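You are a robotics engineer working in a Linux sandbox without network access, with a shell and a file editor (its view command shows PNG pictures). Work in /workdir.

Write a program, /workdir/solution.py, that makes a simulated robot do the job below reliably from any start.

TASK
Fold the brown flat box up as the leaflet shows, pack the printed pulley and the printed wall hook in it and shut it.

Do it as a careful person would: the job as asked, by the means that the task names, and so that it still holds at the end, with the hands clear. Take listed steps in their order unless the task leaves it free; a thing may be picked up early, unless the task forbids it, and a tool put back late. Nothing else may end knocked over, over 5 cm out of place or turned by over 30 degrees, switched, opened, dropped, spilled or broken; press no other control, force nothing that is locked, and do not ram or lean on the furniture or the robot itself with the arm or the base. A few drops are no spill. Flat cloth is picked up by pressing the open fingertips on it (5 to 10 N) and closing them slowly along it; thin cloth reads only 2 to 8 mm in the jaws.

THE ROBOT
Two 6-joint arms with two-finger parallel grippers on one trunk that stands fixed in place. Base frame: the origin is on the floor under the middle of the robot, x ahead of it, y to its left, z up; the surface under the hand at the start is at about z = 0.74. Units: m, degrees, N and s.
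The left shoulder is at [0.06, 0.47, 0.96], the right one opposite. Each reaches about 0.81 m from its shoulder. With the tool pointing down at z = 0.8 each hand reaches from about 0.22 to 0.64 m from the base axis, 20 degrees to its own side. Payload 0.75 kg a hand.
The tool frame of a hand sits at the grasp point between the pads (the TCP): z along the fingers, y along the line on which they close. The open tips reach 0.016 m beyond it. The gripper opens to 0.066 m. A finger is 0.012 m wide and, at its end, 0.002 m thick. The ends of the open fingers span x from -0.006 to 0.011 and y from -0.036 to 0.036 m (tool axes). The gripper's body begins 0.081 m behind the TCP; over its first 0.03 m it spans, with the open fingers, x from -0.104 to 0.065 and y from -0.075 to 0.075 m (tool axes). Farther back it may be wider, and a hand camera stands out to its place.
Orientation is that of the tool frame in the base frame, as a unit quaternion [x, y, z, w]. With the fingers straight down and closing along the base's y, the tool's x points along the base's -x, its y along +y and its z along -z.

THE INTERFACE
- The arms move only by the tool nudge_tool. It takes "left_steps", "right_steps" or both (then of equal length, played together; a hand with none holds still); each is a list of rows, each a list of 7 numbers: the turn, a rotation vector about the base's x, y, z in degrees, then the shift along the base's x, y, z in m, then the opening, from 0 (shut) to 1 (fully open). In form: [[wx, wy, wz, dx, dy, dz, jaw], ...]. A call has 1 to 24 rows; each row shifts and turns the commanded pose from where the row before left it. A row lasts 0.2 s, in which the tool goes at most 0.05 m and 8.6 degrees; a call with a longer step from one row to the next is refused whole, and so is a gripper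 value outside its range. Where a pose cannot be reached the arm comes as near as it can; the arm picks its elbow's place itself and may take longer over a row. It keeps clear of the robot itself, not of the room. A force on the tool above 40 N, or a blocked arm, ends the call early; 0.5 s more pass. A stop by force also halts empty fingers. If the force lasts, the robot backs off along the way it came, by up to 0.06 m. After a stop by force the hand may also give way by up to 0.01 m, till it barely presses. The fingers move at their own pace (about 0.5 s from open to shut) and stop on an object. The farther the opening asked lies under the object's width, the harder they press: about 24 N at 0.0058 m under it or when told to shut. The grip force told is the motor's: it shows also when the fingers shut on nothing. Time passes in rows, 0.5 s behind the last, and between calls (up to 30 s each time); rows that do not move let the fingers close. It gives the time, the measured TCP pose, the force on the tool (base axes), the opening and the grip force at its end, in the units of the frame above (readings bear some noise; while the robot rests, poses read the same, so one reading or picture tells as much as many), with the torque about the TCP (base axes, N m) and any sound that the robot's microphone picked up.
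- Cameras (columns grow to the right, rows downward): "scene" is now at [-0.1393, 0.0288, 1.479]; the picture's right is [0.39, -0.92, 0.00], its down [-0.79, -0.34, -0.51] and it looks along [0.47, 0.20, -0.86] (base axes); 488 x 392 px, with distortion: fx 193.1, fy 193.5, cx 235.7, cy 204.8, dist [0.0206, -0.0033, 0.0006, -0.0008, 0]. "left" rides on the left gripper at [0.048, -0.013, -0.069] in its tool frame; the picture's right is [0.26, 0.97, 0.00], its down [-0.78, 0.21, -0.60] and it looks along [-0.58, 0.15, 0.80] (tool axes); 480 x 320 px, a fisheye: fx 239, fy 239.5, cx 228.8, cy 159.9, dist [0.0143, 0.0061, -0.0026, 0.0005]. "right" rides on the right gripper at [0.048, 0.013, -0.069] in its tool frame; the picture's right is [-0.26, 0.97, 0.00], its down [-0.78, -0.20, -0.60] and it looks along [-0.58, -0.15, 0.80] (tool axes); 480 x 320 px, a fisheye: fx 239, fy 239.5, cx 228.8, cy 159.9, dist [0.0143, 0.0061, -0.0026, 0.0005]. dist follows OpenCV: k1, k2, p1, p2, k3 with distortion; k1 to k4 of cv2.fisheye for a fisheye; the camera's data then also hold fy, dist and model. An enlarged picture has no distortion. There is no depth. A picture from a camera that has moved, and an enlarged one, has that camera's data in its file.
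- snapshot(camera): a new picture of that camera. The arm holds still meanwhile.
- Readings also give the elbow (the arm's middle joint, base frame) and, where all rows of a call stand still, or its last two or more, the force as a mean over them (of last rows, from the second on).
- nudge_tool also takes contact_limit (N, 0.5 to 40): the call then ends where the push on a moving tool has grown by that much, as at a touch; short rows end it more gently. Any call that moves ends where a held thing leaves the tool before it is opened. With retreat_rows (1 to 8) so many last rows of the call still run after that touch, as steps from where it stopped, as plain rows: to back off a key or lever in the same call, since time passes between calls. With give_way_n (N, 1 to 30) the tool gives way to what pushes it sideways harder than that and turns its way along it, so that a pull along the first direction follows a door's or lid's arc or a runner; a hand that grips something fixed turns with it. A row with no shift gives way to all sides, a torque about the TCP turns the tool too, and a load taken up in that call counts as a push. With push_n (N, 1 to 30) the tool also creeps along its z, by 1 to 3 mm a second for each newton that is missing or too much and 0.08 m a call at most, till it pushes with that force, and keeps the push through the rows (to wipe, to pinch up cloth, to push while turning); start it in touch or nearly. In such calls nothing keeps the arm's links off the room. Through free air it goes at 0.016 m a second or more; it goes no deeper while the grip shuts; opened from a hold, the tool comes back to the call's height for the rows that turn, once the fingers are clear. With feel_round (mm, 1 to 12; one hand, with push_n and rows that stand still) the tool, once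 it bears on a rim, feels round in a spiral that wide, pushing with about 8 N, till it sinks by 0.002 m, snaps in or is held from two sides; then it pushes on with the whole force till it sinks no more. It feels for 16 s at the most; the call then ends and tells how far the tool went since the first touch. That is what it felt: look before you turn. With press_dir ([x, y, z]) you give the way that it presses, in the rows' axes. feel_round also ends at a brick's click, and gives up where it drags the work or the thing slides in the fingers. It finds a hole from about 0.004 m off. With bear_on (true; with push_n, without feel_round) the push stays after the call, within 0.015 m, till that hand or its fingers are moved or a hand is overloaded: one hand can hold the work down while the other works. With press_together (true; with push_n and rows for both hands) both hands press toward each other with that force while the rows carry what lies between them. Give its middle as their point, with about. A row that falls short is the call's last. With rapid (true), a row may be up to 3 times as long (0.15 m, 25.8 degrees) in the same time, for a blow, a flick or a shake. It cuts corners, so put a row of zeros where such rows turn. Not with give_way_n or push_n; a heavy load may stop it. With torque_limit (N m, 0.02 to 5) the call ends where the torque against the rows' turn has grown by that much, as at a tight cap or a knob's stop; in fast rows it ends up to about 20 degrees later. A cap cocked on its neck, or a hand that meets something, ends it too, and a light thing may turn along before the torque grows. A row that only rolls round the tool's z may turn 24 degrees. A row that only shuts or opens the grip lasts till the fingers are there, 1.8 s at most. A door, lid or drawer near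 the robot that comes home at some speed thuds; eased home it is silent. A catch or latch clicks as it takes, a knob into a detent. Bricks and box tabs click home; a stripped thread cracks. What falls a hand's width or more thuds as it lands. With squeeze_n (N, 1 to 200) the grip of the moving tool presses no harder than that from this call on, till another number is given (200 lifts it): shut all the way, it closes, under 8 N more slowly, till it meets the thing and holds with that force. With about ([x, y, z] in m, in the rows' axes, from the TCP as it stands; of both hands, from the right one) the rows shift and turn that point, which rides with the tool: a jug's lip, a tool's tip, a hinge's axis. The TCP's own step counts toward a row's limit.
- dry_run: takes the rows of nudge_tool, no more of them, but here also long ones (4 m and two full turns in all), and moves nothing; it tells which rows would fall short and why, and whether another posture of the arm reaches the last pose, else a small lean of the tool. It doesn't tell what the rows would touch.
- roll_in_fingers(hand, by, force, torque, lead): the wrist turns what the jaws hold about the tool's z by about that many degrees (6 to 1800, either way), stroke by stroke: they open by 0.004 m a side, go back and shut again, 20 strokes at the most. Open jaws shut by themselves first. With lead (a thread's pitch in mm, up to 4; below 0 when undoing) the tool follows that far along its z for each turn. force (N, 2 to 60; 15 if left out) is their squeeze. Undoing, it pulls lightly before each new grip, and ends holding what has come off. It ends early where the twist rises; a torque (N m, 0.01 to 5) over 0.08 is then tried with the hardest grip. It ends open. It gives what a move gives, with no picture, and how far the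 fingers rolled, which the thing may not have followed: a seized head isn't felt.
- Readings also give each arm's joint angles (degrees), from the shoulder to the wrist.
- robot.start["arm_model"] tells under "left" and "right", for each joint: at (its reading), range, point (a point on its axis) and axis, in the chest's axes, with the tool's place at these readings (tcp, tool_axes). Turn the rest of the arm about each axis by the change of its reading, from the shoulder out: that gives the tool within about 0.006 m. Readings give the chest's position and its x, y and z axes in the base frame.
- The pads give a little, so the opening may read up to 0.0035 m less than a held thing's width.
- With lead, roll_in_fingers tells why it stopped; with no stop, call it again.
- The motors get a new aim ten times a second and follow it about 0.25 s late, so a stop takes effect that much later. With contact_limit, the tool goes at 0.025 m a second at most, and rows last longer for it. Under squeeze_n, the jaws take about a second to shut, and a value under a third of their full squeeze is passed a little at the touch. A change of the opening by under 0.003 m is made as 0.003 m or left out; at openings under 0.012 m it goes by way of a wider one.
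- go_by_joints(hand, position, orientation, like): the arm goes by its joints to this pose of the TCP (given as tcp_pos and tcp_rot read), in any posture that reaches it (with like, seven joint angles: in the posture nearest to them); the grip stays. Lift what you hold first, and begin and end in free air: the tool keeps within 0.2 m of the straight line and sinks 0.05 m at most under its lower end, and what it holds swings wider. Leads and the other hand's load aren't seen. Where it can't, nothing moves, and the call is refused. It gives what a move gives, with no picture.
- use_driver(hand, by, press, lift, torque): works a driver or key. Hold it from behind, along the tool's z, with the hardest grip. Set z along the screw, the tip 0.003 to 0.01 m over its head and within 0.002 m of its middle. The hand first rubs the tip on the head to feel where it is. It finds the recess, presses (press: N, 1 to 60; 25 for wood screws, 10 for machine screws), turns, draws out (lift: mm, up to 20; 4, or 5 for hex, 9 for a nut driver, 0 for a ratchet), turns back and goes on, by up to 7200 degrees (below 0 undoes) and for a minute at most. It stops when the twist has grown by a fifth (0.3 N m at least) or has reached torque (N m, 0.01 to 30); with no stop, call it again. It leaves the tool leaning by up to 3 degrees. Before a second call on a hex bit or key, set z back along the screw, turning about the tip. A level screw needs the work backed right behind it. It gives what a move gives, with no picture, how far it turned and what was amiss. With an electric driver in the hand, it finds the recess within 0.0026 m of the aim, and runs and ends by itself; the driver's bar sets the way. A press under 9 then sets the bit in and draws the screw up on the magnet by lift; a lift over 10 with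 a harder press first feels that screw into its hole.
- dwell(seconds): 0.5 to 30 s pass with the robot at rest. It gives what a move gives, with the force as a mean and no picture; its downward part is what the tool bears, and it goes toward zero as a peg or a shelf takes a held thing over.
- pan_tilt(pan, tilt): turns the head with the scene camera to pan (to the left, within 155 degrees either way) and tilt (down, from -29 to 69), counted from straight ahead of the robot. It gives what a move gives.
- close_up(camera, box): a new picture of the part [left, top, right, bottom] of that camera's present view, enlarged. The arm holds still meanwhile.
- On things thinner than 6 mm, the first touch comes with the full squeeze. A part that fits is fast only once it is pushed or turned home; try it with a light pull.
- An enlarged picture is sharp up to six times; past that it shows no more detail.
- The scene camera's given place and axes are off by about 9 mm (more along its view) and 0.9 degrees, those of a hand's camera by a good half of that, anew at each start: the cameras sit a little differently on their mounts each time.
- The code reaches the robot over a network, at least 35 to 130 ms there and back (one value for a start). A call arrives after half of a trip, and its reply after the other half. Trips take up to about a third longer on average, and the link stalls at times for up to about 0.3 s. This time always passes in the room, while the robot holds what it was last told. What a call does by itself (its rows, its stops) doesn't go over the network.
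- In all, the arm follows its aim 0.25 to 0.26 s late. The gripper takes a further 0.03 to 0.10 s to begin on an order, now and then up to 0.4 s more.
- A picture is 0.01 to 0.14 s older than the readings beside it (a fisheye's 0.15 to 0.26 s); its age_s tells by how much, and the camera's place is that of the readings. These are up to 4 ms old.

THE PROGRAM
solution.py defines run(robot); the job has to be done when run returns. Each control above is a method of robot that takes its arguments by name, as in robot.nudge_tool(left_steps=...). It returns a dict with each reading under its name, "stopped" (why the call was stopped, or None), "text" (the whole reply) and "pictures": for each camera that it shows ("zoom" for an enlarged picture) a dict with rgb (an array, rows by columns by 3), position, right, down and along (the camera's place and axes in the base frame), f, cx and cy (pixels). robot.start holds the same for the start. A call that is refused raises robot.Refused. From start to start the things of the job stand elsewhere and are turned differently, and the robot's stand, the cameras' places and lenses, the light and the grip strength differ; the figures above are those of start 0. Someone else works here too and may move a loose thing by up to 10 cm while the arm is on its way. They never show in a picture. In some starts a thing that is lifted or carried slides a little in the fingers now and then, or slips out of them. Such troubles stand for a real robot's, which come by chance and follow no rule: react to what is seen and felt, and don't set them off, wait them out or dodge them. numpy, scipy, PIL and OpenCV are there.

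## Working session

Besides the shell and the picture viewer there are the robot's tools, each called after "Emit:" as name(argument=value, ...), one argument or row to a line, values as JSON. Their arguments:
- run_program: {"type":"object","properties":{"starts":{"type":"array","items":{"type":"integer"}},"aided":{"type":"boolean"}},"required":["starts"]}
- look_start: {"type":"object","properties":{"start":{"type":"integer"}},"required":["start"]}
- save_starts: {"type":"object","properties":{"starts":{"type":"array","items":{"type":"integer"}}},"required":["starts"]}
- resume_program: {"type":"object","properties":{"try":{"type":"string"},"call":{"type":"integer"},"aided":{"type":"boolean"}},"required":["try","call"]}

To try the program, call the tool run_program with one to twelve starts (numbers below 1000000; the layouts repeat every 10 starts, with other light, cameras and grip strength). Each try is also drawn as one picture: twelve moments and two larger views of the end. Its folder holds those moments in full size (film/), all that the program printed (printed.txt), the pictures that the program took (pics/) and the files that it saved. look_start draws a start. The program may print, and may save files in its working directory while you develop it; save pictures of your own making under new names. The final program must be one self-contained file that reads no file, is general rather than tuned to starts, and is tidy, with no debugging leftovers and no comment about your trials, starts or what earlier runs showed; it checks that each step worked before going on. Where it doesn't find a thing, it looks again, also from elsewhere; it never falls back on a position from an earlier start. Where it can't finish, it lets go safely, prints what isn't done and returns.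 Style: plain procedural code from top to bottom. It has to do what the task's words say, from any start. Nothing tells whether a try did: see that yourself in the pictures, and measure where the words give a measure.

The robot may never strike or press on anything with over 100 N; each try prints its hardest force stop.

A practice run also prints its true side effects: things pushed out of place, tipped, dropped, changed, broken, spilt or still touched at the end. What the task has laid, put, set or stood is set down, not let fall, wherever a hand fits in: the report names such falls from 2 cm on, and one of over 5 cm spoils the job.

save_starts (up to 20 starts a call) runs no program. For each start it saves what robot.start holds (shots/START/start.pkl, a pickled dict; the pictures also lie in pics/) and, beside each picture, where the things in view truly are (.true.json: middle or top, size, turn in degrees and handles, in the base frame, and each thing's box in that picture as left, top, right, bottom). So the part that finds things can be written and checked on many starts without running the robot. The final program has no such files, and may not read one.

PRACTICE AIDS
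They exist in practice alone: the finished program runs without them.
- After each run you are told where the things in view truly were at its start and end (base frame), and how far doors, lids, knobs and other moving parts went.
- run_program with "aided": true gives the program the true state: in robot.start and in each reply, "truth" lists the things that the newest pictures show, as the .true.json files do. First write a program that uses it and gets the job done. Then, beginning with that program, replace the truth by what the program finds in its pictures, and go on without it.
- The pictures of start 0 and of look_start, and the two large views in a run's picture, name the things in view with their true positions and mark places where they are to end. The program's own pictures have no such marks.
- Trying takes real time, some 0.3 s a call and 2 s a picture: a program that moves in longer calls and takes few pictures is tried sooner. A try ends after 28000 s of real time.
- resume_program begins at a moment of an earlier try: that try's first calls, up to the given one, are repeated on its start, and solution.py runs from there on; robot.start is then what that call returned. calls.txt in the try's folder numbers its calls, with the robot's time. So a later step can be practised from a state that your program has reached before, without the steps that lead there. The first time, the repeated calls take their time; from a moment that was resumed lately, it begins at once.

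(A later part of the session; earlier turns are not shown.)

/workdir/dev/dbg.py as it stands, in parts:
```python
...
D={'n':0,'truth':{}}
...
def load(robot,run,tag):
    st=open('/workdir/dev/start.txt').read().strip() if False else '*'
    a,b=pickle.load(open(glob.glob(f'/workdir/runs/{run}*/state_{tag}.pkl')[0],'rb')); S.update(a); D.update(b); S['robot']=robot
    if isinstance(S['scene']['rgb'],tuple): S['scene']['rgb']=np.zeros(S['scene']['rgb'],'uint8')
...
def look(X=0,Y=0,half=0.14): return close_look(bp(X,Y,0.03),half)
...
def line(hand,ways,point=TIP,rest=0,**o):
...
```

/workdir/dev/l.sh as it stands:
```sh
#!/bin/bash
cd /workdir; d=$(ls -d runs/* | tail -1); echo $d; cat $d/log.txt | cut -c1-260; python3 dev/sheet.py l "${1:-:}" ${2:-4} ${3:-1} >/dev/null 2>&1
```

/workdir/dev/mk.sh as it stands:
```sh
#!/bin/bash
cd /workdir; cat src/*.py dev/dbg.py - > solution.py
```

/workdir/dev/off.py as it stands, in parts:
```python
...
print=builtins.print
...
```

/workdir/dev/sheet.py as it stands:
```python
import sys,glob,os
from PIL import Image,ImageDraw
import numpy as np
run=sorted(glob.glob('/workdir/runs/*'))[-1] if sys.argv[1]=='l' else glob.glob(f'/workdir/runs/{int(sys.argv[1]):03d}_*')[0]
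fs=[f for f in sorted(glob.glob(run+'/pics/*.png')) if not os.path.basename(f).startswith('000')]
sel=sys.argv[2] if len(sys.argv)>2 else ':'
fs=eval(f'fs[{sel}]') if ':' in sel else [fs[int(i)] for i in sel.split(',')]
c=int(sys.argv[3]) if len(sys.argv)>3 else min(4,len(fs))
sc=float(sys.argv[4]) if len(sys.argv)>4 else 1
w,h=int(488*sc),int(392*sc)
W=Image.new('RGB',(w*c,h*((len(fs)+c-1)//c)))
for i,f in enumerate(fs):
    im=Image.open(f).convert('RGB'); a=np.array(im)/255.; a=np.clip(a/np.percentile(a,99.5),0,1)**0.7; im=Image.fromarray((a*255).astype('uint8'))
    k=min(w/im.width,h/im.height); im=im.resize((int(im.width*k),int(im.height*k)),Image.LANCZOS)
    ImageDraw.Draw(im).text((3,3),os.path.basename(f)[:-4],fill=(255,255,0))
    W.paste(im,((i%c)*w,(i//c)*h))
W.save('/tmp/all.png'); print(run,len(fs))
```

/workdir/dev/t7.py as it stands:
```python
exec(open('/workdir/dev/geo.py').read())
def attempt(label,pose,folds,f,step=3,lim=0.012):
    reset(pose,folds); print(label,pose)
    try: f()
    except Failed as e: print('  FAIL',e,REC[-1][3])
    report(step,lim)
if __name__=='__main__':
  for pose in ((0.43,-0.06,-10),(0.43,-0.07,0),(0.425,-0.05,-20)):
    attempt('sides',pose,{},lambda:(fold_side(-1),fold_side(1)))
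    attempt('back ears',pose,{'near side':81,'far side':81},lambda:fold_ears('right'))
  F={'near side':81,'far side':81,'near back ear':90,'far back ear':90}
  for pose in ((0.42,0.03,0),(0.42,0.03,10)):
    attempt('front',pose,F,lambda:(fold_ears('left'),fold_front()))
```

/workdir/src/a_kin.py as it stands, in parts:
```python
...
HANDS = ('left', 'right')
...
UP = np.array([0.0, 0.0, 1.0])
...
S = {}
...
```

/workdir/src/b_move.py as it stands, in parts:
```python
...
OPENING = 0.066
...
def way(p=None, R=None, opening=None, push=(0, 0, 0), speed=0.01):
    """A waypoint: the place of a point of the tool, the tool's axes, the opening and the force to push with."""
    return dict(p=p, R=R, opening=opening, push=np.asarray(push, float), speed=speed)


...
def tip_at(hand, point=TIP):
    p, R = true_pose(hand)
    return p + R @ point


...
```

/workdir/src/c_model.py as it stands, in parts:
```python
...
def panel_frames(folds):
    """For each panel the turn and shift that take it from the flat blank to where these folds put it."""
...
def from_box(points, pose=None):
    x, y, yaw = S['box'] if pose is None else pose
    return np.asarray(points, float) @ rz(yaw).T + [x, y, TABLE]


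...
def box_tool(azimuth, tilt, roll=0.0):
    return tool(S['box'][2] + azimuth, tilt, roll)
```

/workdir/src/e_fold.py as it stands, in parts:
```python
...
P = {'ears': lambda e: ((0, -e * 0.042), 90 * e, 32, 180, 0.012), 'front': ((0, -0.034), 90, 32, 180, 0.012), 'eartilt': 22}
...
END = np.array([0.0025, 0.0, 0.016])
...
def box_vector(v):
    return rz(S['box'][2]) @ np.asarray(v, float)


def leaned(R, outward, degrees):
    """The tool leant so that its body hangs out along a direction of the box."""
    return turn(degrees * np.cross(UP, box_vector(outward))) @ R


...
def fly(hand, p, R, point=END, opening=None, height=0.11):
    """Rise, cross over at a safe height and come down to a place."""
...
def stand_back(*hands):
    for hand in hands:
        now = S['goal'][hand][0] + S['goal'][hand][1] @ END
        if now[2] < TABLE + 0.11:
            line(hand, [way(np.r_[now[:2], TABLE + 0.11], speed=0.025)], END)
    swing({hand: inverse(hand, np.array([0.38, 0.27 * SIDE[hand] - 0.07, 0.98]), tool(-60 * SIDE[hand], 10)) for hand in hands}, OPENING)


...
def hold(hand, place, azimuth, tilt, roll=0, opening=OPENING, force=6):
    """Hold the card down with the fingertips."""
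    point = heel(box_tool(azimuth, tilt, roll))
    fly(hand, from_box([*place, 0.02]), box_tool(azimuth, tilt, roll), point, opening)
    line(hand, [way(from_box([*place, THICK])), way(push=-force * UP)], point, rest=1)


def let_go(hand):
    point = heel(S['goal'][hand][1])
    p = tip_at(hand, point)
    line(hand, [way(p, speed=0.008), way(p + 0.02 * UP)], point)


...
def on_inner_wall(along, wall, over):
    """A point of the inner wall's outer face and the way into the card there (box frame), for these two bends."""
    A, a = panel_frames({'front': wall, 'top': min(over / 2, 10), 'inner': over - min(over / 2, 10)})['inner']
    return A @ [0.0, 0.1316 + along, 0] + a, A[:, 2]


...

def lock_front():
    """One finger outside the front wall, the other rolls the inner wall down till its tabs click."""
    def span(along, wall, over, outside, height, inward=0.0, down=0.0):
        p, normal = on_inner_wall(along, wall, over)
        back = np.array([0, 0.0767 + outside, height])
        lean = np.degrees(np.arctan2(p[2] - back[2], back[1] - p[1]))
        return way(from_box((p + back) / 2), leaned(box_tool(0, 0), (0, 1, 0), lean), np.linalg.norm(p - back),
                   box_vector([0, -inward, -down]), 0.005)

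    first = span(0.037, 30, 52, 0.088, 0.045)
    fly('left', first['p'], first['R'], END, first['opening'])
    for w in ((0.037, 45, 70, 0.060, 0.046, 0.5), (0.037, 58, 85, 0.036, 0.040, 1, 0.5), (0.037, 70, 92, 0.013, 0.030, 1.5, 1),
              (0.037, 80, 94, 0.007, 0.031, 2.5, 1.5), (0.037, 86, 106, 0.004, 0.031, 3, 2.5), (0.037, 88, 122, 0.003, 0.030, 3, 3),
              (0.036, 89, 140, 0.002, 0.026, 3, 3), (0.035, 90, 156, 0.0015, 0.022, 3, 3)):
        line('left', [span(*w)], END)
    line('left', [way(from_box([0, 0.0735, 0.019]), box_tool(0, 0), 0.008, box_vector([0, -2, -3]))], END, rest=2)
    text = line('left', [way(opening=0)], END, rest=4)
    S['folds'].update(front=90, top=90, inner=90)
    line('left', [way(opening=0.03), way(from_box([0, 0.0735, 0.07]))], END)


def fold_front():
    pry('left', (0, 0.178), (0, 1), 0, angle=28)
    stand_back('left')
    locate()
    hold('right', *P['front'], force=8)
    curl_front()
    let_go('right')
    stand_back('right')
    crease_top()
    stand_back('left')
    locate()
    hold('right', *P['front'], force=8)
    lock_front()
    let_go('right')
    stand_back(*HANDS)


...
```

View /workdir/start0/pics/000_scene.png

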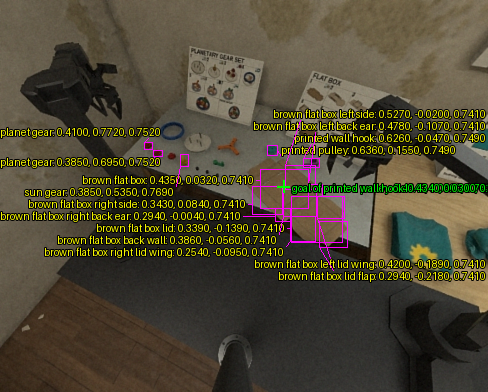

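View /tmp/all.png

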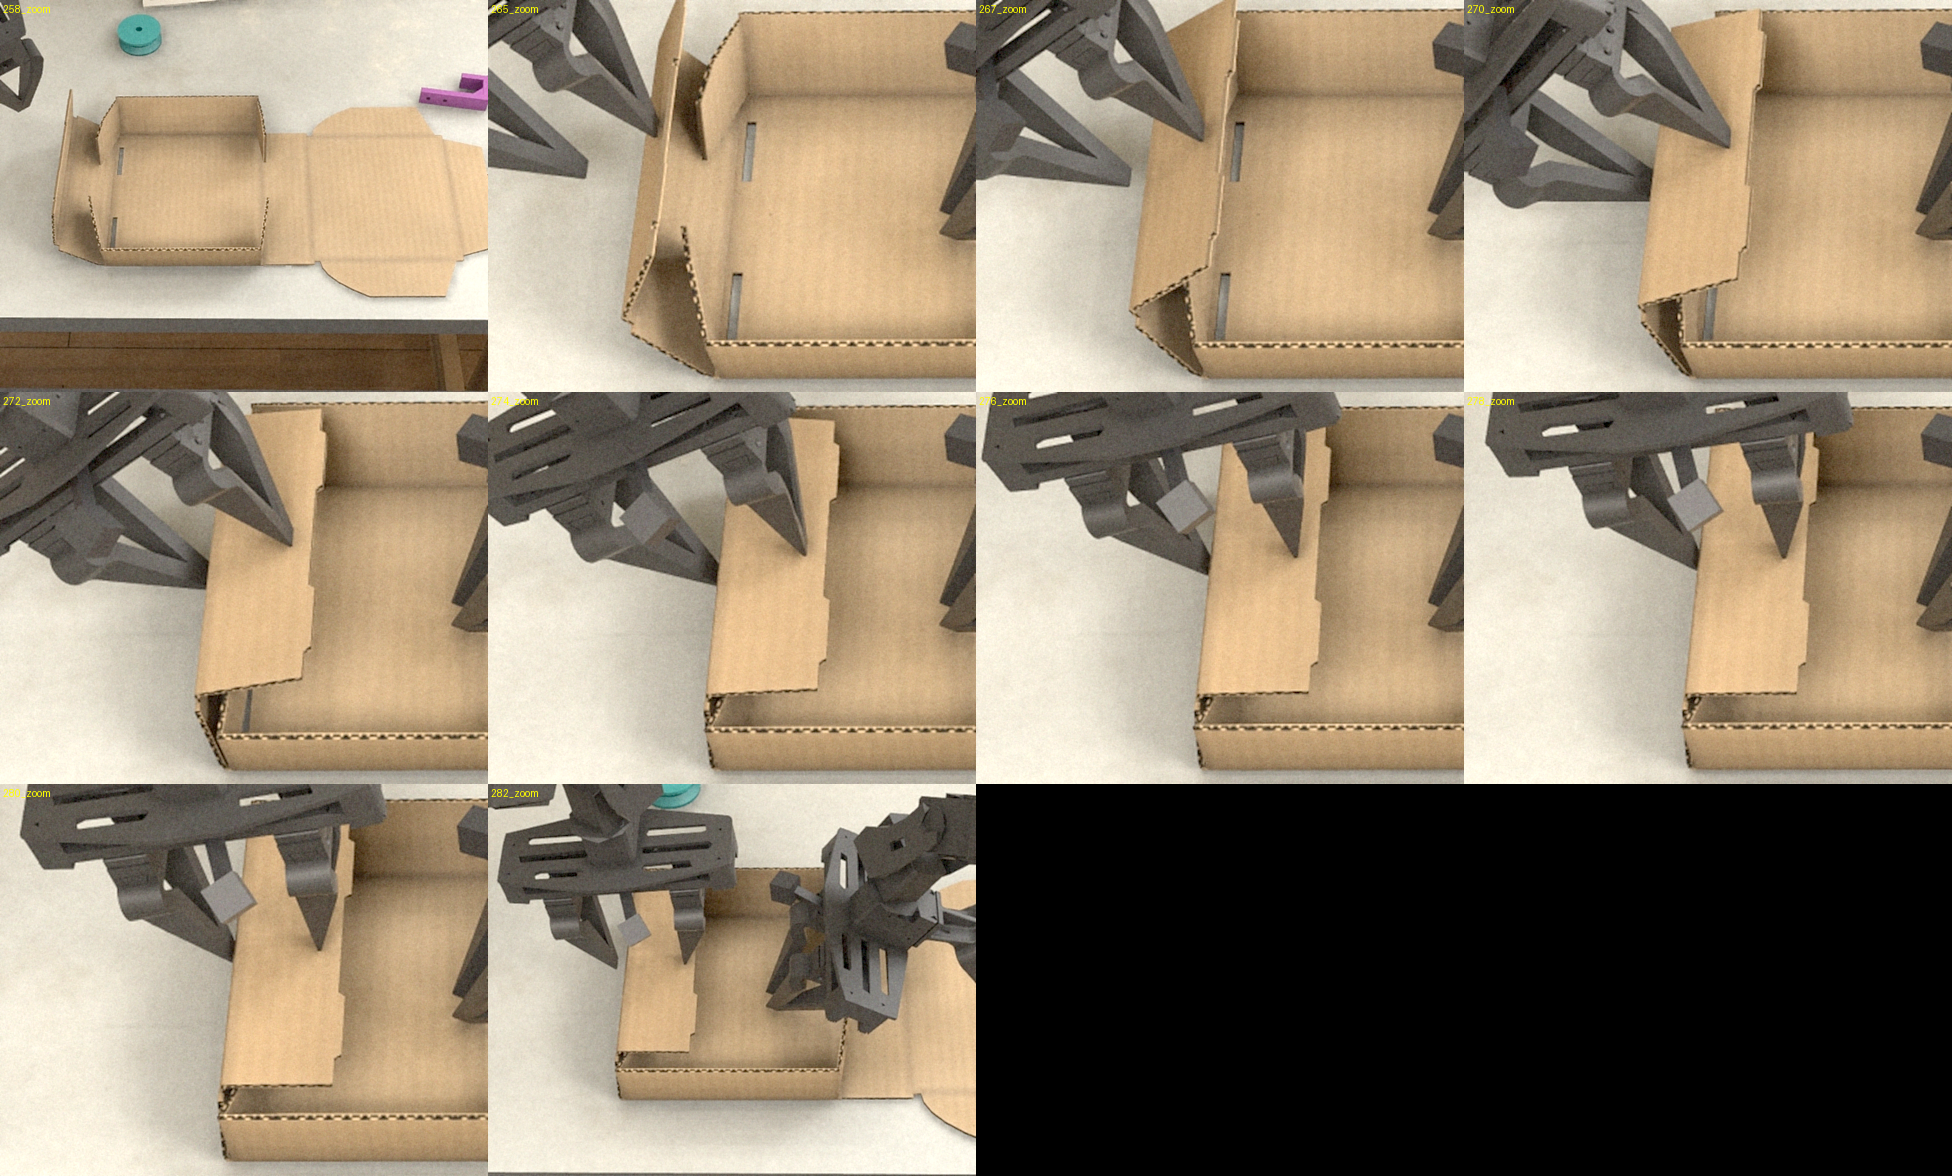

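```bash
cd /workdir; python3 - <<'EOF'
import re
s=open('src/e_fold.py').read()
a=s.index('def lock_front():'); b=s.index('def fold_front():')
s=s[:a]+'''def lock_front():
    """One finger raises the front wall and keeps it just short of upright, the other rolls the inner wall down."""
    def outside(wall, radius, off=0.0):
        A, a = panel_frames({'front': wall})['front']
        return A @ [0, 0.0767 + radius, -off] + a

    def span(front, back, inward, down):
        lean = np.degrees(np.arctan2(front[2] - back[2], back[1] - front[1]))
        return way(from_box((front + back) / 2), leaned(box_tool(0, 0), (0, 1, 0), lean), np.linalg.norm(front - back),
                   box_vector([0, -inward, -down]), 0.005)

    def behind(wall, inward, off=0.0):
        back = outside(wall, 0.031, off)
        return span(back + OPENING * np.array([0, -0.5, 0.866]), back, inward, 0)

    first = behind(30, 0, 0.004)
    fly('left', first['p'] + box_vector([0, 0.03, 0.015]), first['R'], END, OPENING)
    line('left', [first], END)
    trim = np.zeros(3)
    steps = [behind(wall, inward) for wall, inward in ((45, 0.5), (60, 1.5), (72, 2.5), (79, 3), (83, 3.3))]
    steps += [span(on_inner_wall(0.037, 83, over)[0], outside(83, radius), inward, down) for over, radius, inward, down in
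              ((58, 0.031, 3.3, 0), (70, 0.031, 2, 0.8), (82, 0.030, 1, 2), (96, 0.029, 0, 3.2), (110, 0.028, 0, 4), (125, 0.027, 0, 4.5),
               (140, 0.026, 0.5, 5))]
    for w in steps:
        line('left', [dict(w, p=w['p'] + trim)], END, rest=1)
        trim = np.clip(trim + 0.6 * (w['p'] - tip_at('left', END)), -0.008, 0.008)
    line('left', [way(from_box([0, 0.0725, 0.023]), box_tool(0, 0), 0.016, box_vector([0, -2, -3]))], END, rest=2)
    text = line('left', [way(from_box([0, 0.0735, 0.019]), None, 0, box_vector([0, -2, -3]))], END, rest=4)
    S['folds'].update(front=90, top=90, inner=90)
    line('left', [way(opening=0.03), way(from_box([0, 0.0735, 0.07]))], END)


'''+s[b:]
open('src/e_fold.py','w').write(s)
EOF
cat > dev/t8.py <<'EOF'
__name__='x'
exec(open('/workdir/dev/t7.py').read())
F={'near side':81,'far side':81,'near back ear':86,'far back ear':86,'near front ear':80,'far front ear':80,'front':80,'inner':56}
attempt('front',(0.425,0.07,0),F,lambda:(hold('right', *P['front'], force=8),lock_front()),lim=0.008)
EOF
dev/mk.sh <<'EOF'
def run(robot):
    load(robot,'029_start6',215)
    try:
        D['film']=['lock_front']; D['at']=(0,0.07,0.09)
        lock_front()
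        let_go('right'); stand_back(*HANDS)
        look()
    except Failed as e: print('FAILED',e); look()
EOF
cat dev/off.py; python3 dev/t8.py
```

```text
import sys,json,glob
exec(''.join(open(f).read() for f in sorted(glob.glob('/workdir/src/*.py')))+open('/workdir/dev/dbg.py').read())
from PIL import Image
print=builtins.print
def getpic(f):
    p=json.load(open(f[:-4]+'.json')); p={k:(np.array(v) if isinstance(v,list) else v) for k,v in p.items()}
    p['rgb']=np.array(Image.open(f).convert('RGB')); return p
def bright(a):
    a=a/255.; return np.ascontiguousarray((np.clip(a/np.percentile(a,99.5),0,1)**0.7*255).astype('uint8'))
def sheet(ims,c=4,f='/tmp/all.png'):
    h=max(i.shape[0] for i in ims); w=max(i.shape[1] for i in ims); W=np.zeros((h*((len(ims)+c-1)//c),w*min(c,len(ims)),3),'uint8')
    for k,i in enumerate(ims): W[k//c*h:k//c*h+i.shape[0],k%c*w:k%c*w+i.shape[1]]=i
    Image.fromarray(W).save(f)
front (0.425, 0.07, 0)
  l lock_front:16 rfing 1 fing+1 far back ear 24
  l lock_front:17 rfing 1 fing+1 far back ear 36
  l lock_front:24 rfing 1 fing+1 far back ear 45
  l lock_front:26 lbox 7 cam inner 75 | rfing 1 fing+1 far back ear 75
  l lock_front:29 rfing 1 fing+1 far back ear 78
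rows 85
```

Emit:
resume_program(
  try="029_start6",
  call=215,
  aided=true,
)

```text
start 6: the program ran to its end; ended at 482 s after 30 calls; force stops 1, the hardest at 40 N; side effects: print box is still touched; print box front is still touched; print box inner is still touched; picture: runs/030_start6/film.png
truly, at the start (base frame, m): brown flat box middle [0.434, 0.014, 0.741], turned 170.0 degrees; printed pulley middle [0.653, 0.134, 0.749], turned 99.0 degrees; brown flat box inside top [0.434, 0.012, 0.743], turned 170.0 degrees; printed wall hook middle [0.566, -0.216, 0.749], turned -100.0 degrees; brown flat box lid middle [0.4, -0.18, 0.741], turned to 0.0 degrees (shut 90.0, open 0.0); brown flat box lid flap middle [0.384, -0.269, 0.741], turned to 0.0 degrees (shut 90.0, open 0.0); brown flat box right lid wing middle [0.306, -0.166, 0.741], turned to 0.0 degrees (shut 90.0, open 0.0); planet gear middle [0.385, 0.695, 0.752], turned 101.0 degrees; brown flat box left lid wing middle [0.494, -0.199, 0.741], turned to 0.0 degrees (shut 90.0, open 0.0); brown flat box back wall middle [0.417, -0.086, 0.741], turned to -0.0 degrees (shut 90.0, open 0.0); planet gear middle [0.41, 0.772, 0.752], turned 112.0 degrees; brown flat box right back ear middle [0.313, -0.067, 0.741], turned to 0.0 degrees (shut 90.0, open 0.0); brown flat box left back ear middle [0.521, -0.103, 0.741], turned to 0.0 degrees (shut 90.0, open 0.0); sun gear middle [0.385, 0.535, 0.769], turned -83.0 degrees; brown flat box right side middle [0.33, 0.032, 0.741], turned to -0.0 degrees (shut 90.0, open 0.0); ring gear middle [0.56, 0.715, 0.748], turned -90.0 degrees
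truly, at the end (base frame, m): brown flat box middle [0.428, 0.071, 0.741], turned -180.0 degrees; printed pulley middle [0.653, 0.134, 0.749], turned 99.0 degrees; brown flat box inside top [0.428, 0.07, 0.743], turned -180.0 degrees; printed wall hook middle [0.566, -0.216, 0.749], turned -100.0 degrees; brown flat box inner wall middle [0.428, 0.123, 0.79], turned to 93.3 degrees (shut 90.0, open 0.0); brown flat box wall top middle [0.428, 0.147, 0.793], turned to 9.9 degrees (shut 90.0, open 0.0); brown flat box front wall middle [0.428, 0.148, 0.766], turned to 90.9 degrees (shut 90.0, open 0.0); brown flat box left front ear middle [0.484, 0.143, 0.77], turned to 93.8 degrees (shut 90.0, open 0.0); brown flat box back wall middle [0.429, -0.029, 0.742], turned to 0.2 degrees (shut 90.0, open 0.0); brown flat box right front ear middle [0.372, 0.142, 0.77], turned to 93.9 degrees (shut 90.0, open 0.0); brown flat box right back ear middle [0.37, -0.006, 0.769], turned to 81.4 degrees (shut 90.0, open 0.0); brown flat box left back ear middle [0.487, -0.005, 0.769], turned to 83.2 degrees (shut 90.0, open 0.0); brown flat box right side middle [0.343, 0.071, 0.765], turned to 81.5 degrees (shut 90.0, open 0.0); brown flat box left side middle [0.513, 0.072, 0.765], turned to 81.4 degrees (shut 90.0, open 0.0); brown flat box lid middle [0.429, -0.125, 0.742], turned to -0.2 degrees (shut 90.0, open 0.0); brown flat box right lid wing middle [0.334, -0.128, 0.742], turned to 0.7 degrees (shut 90.0, open 0.0)
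truly, parts that move: brown flat box lid turns from 90 (shut) to 0 (open) degrees: 0 at the start, -0.2 to 0 on the way, -0.2 at the end; brown flat box lid flap turns from 90 (shut) to 0 (open) degrees: 0 at the start, 0 to 0.5 on the way, 0.5 at the end; brown flat box right lid wing turns from 90 (shut) to 0 (open) degrees: 0 at the start, 0 to 0.8 on the way, 0.7 at the end; brown flat box left lid wing turns from 90 (shut) to 0 (open) degrees: 0 at the start, 0 to 0.4 on the way, 0.4 at the end; brown flat box back wall turns from 90 (shut) to 0 (open) degrees: -0 at the start, -0.1 to 0.2 on the way, 0.2 at the end; brown flat box right back ear turns from 90 (shut) to 0 (open) degrees: 0 at the start, 0 to 82.1 on the way, 81.4 at the end; brown flat box left back ear turns from 90 (shut) to 0 (open) degrees: 0 at the start, 0 to 83.3 on the way, 83.2 at the end; brown flat box right side turns from 90 (shut) to 0 (open) degrees: -0 at the start, -0 to 81.5 on the way, 81.5 at the end
```

```bash
cd /workdir; dev/l.sh ":" 5 0.75
```

```text
runs/030_start6
218 lock_front:17 l [0 90 40] e [0 0 -1] F [-9 5 7] g66/0 box [3 2 1] -0/0
220 lock_front:24 l [0 84 48] e [0 1 -3] F [-1 1 -10] g66/0 box [3 2 1] -0/0 F=44
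222 lock_front:24 l [0 78 53] e [1 1 -4] F [0 2 -12] g66/0 box [3 2 1] -0/0 fN=78 fF=78 F=59
224 lock_front:24 l [0 71 58] e [0 1 -5] F [-1 4 -12] g66/0 box [3 2 1] -0/0 sN=74 sF=73 fN=84 fF=84 F=73
226 lock_front:24 l [-0 68 61] e [0 1 -3] F [0 6 -10] g66/0 box [3 2 1] -0/0 fN=87 fF=86 F=81
228 lock_front:24 l [-0 64 61] e [0 -1 -3] F [-6 8 -2] g66/0 box [3 2 1] -0/0 fN=88 fF=89 F=87
230 lock_front:24 l [1 66 60] e [1 -2 1] F [3 -0 6] g56/1 box [3 2 1] -0/0 I=53
232 lock_front:24 l [0 66 52] e [1 -1 -2] F [1 3 -9] g53/0 box [3 2 1] -0/0 F=84 I=62
234 lock_front:24 l [0 65 51] e [1 0 0] F [-0 2 -6] g50/0 box [3 2 1] -0/0 fN=90 fF=91 F=86 I=67
236 lock_front:24 l [1 61 50] e [1 -3 5] F [-3 2 1] g47/2 box [3 2 1] -0/0 fN=96 fF=97 F=90 I=71
238 lock_front:24 l [1 58 47] e [2 -8 11] F [-15 7 20] g44/9 box [3 2 1] -0/0 sN=77 sF=77 fN=101 fF=102 F=93 T=7 I=76
240 lock_front:24 l [1 60 46] e [3 -11 19] F [-16 10 27] g38/7 box [3 1 1] -0/0 sN=79 sF=79 T=9 I=84
242 lock_front:24 l [1 60 47] e [4 -16 25] F [-16 9 29] g34/16 box [3 1 1] -0/0 T=6 I=91
   ! 244 ['stops so far: 1, the hardest at 40 N', 'stopped in row 4 (left hand): the force on the tool passed its limit at 40 N (the readings are from after the stop); the commanded pose is now the measured one']
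FAILED a move was stopped: stopped in row 4 (left hand): the force on the tool passed its limit at 40 N (the readings are from after the stop); the commanded pose is now the measured one
```

View /tmp/all.png

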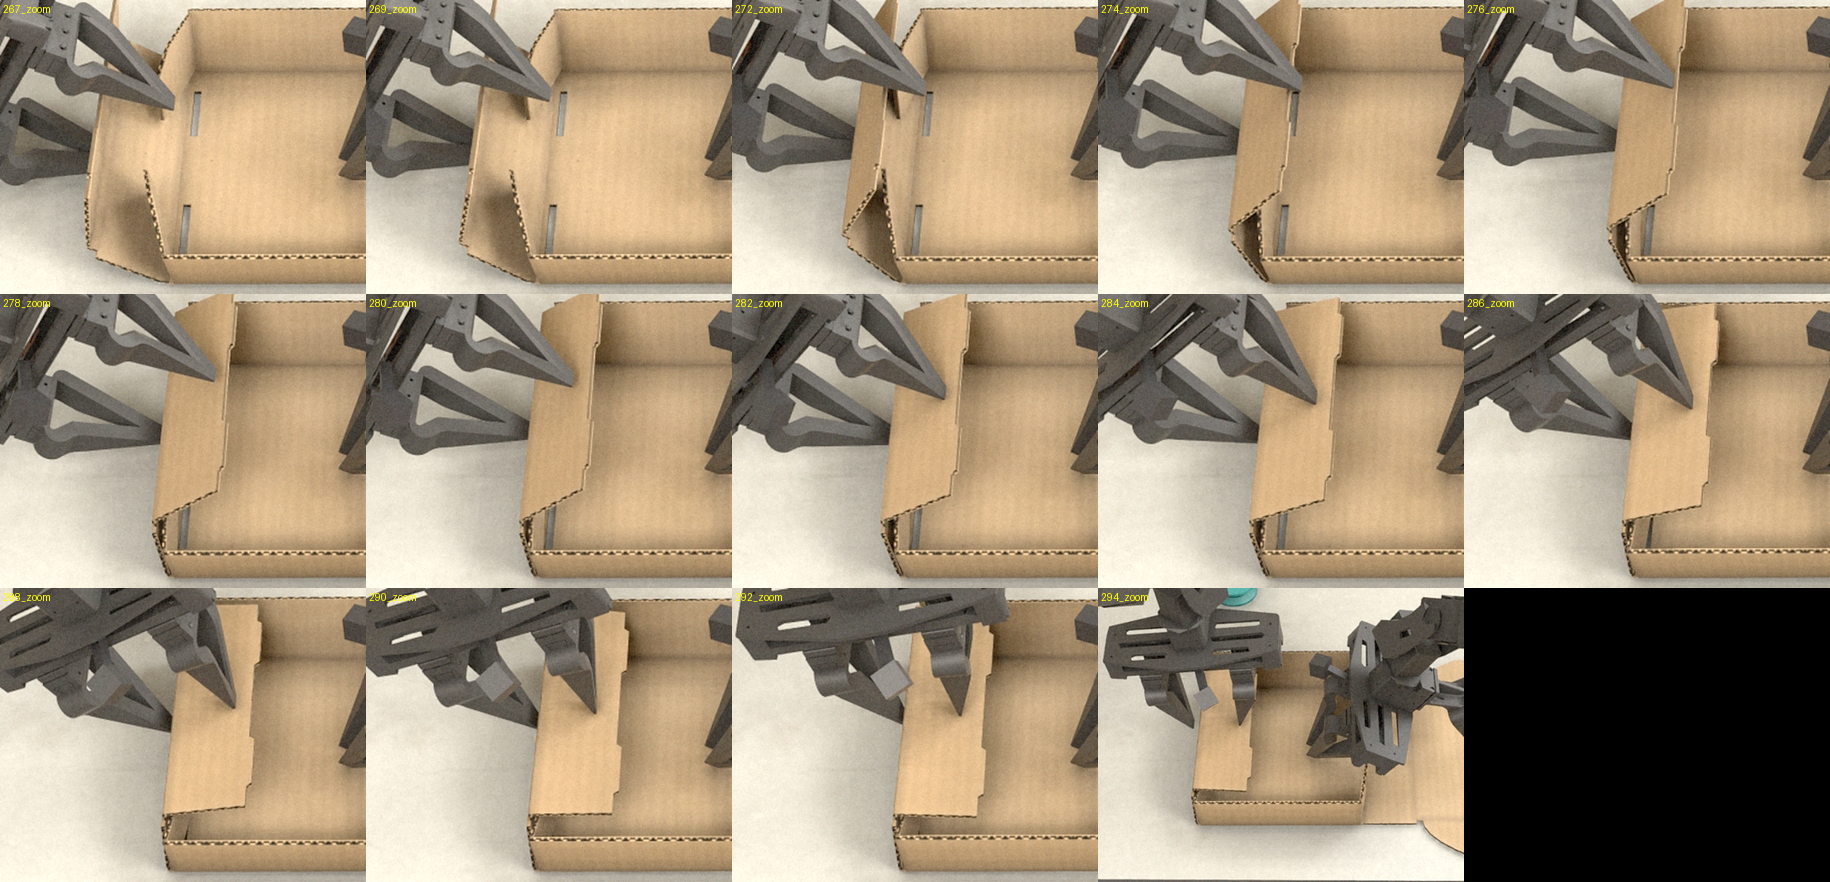

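```bash
cd /workdir; python3 - <<'EOF'
s=open('src/e_fold.py').read()
a=s.index('def lock_front():'); b=s.index('def fold_front():')
s=s[:a]+'''def lock_front():
    """One finger raises the front wall, the other rolls the inner wall down; the right hand keeps the sides upright."""
    def outside(wall, radius, off=0.0):
        A, a = panel_frames({'front': wall})['front']
        return A @ [0, 0.0767 + radius, -off] + a

    def span(front, back, inward, down):
        lean = np.degrees(np.arctan2(front[2] - back[2], back[1] - front[1]))
        return way(from_box((front + back) / 2), leaned(box_tool(0, 0), (0, 1, 0), lean), np.linalg.norm(front - back),
                   box_vector([0, -inward, -down]), 0.005)

    def behind(wall, inward, off=0.0):
        back = outside(wall, 0.031, off)
        return span(back + OPENING * np.array([0, -0.5, 0.866]), back, inward, 0)

    flank = np.array([0.0185, 0, -0.012])
    fly('right', from_box([0, -0.078, 0.07]), box_tool(90, 50), flank, OPENING)
    line('right', [way(from_box([0, -0.078, 0.051])), way(push=-5 * UP)], flank, rest=1)
    line('right', [way(from_box([0, -0.078, 0.047]), opening=0.054, push=-9 * UP, speed=0.004)], flank, rest=1)
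    first = behind(30, 0, 0.004)
    fly('left', first['p'] + box_vector([0, 0.03, 0.015]), first['R'], END, OPENING)
    line('left', [first], END)
    for wall, inward in ((45, 0.5), (60, 1.5), (72, 2.5), (80, 3)):
        line('left', [behind(wall, inward)], END, rest=1)
    line('right', [way(from_box([0, -0.078, 0.042]), opening=0.042, push=-9 * UP, speed=0.004)], flank, rest=1)
    for over, radius, inward, down in ((58, 0.031, 3.3, 0), (70, 0.031, 2, 0.8), (82, 0.030, 1, 2), (96, 0.029, 0, 3.2), (110, 0.028, 0, 4), (125, 0.027, 0, 4.5),
               (140, 0.026, 0.5, 5)):
        line('left', [span(on_inner_wall(0.037, 86, over)[0], outside(86, radius), inward, down)], END, rest=1)
    line('left', [way(from_box([0, 0.0725, 0.023]), box_tool(0, 0), 0.016, box_vector([0, -2, -3]))], END, rest=2)
    text = line('left', [way(from_box([0, 0.0735, 0.019]), None, 0, box_vector([0, -2, -3]))], END, rest=4)
    S['folds'].update(front=90, top=90, inner=90)
    line('left', [way(opening=0.03), way(from_box([0, 0.0735, 0.07]))], END)


'''+s[b:]
open('src/e_fold.py','w').write(s)
EOF
cat > dev/t8.py <<'EOF'
__name__='x'
exec(open('/workdir/dev/t7.py').read())
F={'near side':81,'far side':81,'near back ear':86,'far back ear':86,'near front ear':80,'far front ear':80,'front':80,'inner':56}
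attempt('front',(0.425,0.07,0),F,lambda:(lock_front()),lim=0.008)
EOF
dev/mk.sh <<'EOF'
def run(robot):
    load(robot,'029_start6',212)
    try:
        D['film']=['lock_front']; D['at']=(0,0.0,0.13)
        lock_front()
        let_go('right'); stand_back(*HANDS)
        look()
    except Failed as e: print('FAILED',e); look()
EOF
python3 dev/t8.py
```

```text
front (0.425, 0.07, 0)
  l lock_front:20 rfing -1 fing+1 near back ear 24
  l lock_front:21 rfing -1 fing+1 near back ear 39
  l lock_front:23 rfing -1 fing+1 near back ear 45
  r lock_front:24 lfing -1 fing-1 inner 54
  l lock_front:27 rfing -2 fing-1 far back ear 57
  l lock_front:28 lbox 7 cam inner 78 | rfing -2 fing-1 far back ear 78
  l lock_front:31 rfing -2 fing-1 far back ear 81
rows 88
```

Emit:
resume_program(
  try="029_start6",
  call=212,
  aided=true,
)

```text
start 6: the program ran to its end; ended at 480 s after 34 calls; force stops 0; side effects: print box front is still touched; print box inner is still touched; print box right back ear is still touched; print box left back ear is still touched; picture: runs/031_start6/film.png
truly, at the start (base frame, m): brown flat box middle [0.434, 0.014, 0.741], turned 170.0 degrees; printed pulley middle [0.653, 0.134, 0.749], turned 99.0 degrees; brown flat box inside top [0.434, 0.012, 0.743], turned 170.0 degrees; printed wall hook middle [0.566, -0.216, 0.749], turned -100.0 degrees; brown flat box lid middle [0.4, -0.18, 0.741], turned to 0.0 degrees (shut 90.0, open 0.0); brown flat box lid flap middle [0.384, -0.269, 0.741], turned to 0.0 degrees (shut 90.0, open 0.0); brown flat box right lid wing middle [0.306, -0.166, 0.741], turned to 0.0 degrees (shut 90.0, open 0.0); planet gear middle [0.385, 0.695, 0.752], turned 101.0 degrees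; brown flat box left lid wing middle [0.494, -0.199, 0.741], turned to 0.0 degrees (shut 90.0, open 0.0); brown flat box back wall middle [0.417, -0.086, 0.741], turned to -0.0 degrees (shut 90.0, open 0.0); planet gear middle [0.41, 0.772, 0.752], turned 112.0 degrees; brown flat box right back ear middle [0.313, -0.067, 0.741], turned to 0.0 degrees (shut 90.0, open 0.0); brown flat box left back ear middle [0.521, -0.103, 0.741], turned to 0.0 degrees (shut 90.0, open 0.0); sun gear middle [0.385, 0.535, 0.769], turned -83.0 degrees; brown flat box right side middle [0.33, 0.032, 0.741], turned to -0.0 degrees (shut 90.0, open 0.0); ring gear middle [0.56, 0.715, 0.748], turned -90.0 degrees
truly, at the end (base frame, m): brown flat box middle [0.429, 0.071, 0.741], turned 180.0 degrees; printed pulley middle [0.653, 0.134, 0.749], turned 99.0 degrees; brown flat box inside top [0.429, 0.069, 0.743], turned 180.0 degrees; printed wall hook middle [0.566, -0.216, 0.749], turned -100.0 degrees; brown flat box inner wall middle [0.429, 0.133, 0.778], turned to 131.4 degrees (shut 90.0, open 0.0); brown flat box wall top middle [0.429, 0.148, 0.793], turned to 11.8 degrees (shut 90.0, open 0.0); brown flat box front wall middle [0.429, 0.148, 0.766], turned to 88.3 degrees (shut 90.0, open 0.0); brown flat box left front ear middle [0.48, 0.144, 0.765], turned to 89.6 degrees (shut 90.0, open 0.0); brown flat box right front ear middle [0.377, 0.144, 0.765], turned to 89.6 degrees (shut 90.0, open 0.0); brown flat box back wall middle [0.429, -0.03, 0.742], turned to 0.1 degrees (shut 90.0, open 0.0); brown flat box right back ear middle [0.374, -0.01, 0.765], turned to 73.0 degrees (shut 90.0, open 0.0); brown flat box left back ear middle [0.483, -0.007, 0.765], turned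 to 79.3 degrees (shut 90.0, open 0.0); brown flat box right side middle [0.348, 0.071, 0.766], turned to 91.8 degrees (shut 90.0, open 0.0); brown flat box left side middle [0.509, 0.071, 0.766], turned to 91.9 degrees (shut 90.0, open 0.0); brown flat box lid middle [0.429, -0.125, 0.742], turned to -0.1 degrees (shut 90.0, open 0.0); brown flat box right lid wing middle [0.333, -0.128, 0.742], turned to 0.7 degrees (shut 90.0, open 0.0)
truly, parts that move: brown flat box lid turns from 90 (shut) to 0 (open) degrees: 0 at the start, -0.1 to 0 on the way, -0.1 at the end; brown flat box lid flap turns from 90 (shut) to 0 (open) degrees: 0 at the start, 0 to 0.5 on the way, 0.5 at the end; brown flat box right lid wing turns from 90 (shut) to 0 (open) degrees: 0 at the start, 0 to 0.8 on the way, 0.7 at the end; brown flat box left lid wing turns from 90 (shut) to 0 (open) degrees: 0 at the start, 0 to 0.4 on the way, 0.4 at the end; brown flat box back wall turns from 90 (shut) to 0 (open) degrees: -0 at the start, -0.1 to 2 on the way, 0.1 at the end; brown flat box right back ear turns from 90 (shut) to 0 (open) degrees: 0 at the start, 0 to 82.1 on the way, 73 at the end; brown flat box left back ear turns from 90 (shut) to 0 (open) degrees: 0 at the start, 0 to 83.3 on the way, 79.3 at the end; brown flat box right side turns from 90 (shut) to 0 (open) degrees: -0 at the start, -0 to 92 on the way, 91.8 at the end
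```

```bash
cd /workdir; dev/l.sh ":" 5 0.75
```

```text
runs/031_start6
215 lock_front:17 r [-1 -79 46] e [-1 -1 -5] F [-7 -5 12] g64/0 box [3 2 1] -0/0 sN=78 sF=78 bN=77 bF=81
217 lock_front:18 r [-1 -80 41] e [-1 -2 -6] F [-2 -4 18] g52/0 box [3 2 1] -0/0 sN=85 sF=84 fN=80 fF=78 bN=74 bF=79 F=36
221 lock_front:21 l [1 90 41] e [1 0 0] F [-9 5 8] g66/0 box [3 2 1] -0/0
223 lock_front:23 l [0 83 48] e [0 -0 -3] F [-1 2 -10] g66/0 box [3 2 2] -0/0 fN=83 fF=81 F=44
225 lock_front:23 l [1 77 54] e [1 0 -2] F [-1 4 -10] g66/0 box [3 2 2] -0/0 fN=85 fF=84 F=58
227 lock_front:23 l [1 71 57] e [1 -0 -2] F [-2 5 -9] g66/0 box [3 2 2] -0/1 fN=87 fF=87 F=72
229 lock_front:23 l [1 67 60] e [1 -0 -1] F [-4 5 -6] g66/0 box [4 2 3] -0/1 F=80
231 lock_front:24 r [-2 -81 35] e [-2 -3 -7] F [-10 -12 20] g41/0 box [4 1 3] -0/1 sN=92 sF=92 fN=89 fF=89
233 lock_front:27 l [2 64 56] e [2 -1 1] F [-0 3 -8] g56/1 box [4 1 4] -0/2 F=85 B=2
235 lock_front:27 l [1 62 52] e [1 -1 -1] F [-0 3 -8] g53/0 box [4 1 4] -0/2 T=6 I=66
237 lock_front:27 l [1 62 46] e [1 -0 -3] F [1 3 -6] g50/0 box [4 1 3] -0/1 F=88 T=8 I=76
239 lock_front:27 l [1 63 38] e [1 2 -5] F [-1 3 -3] g47/0 box [4 1 1] -0/0 bN=73 T=10 I=90 B=0
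241 lock_front:27 l [0 63 33] e [0 2 -5] F [-11 8 6] g42/0 box [4 1 1] -0/0 T=12 I=103
243 lock_front:27 l [-0 65 28] e [-0 1 -5] F [-11 9 6] g35/0 box [4 1 1] -0/0 F=86 I=118
   ! 245 ['stopped in row 5 (left hand): the held thing left the tool; the commanded pose is now the measured one']
FAILED a move was stopped: stopped in row 5 (left hand): the held thing left the tool; the commanded pose is now the measured one
```

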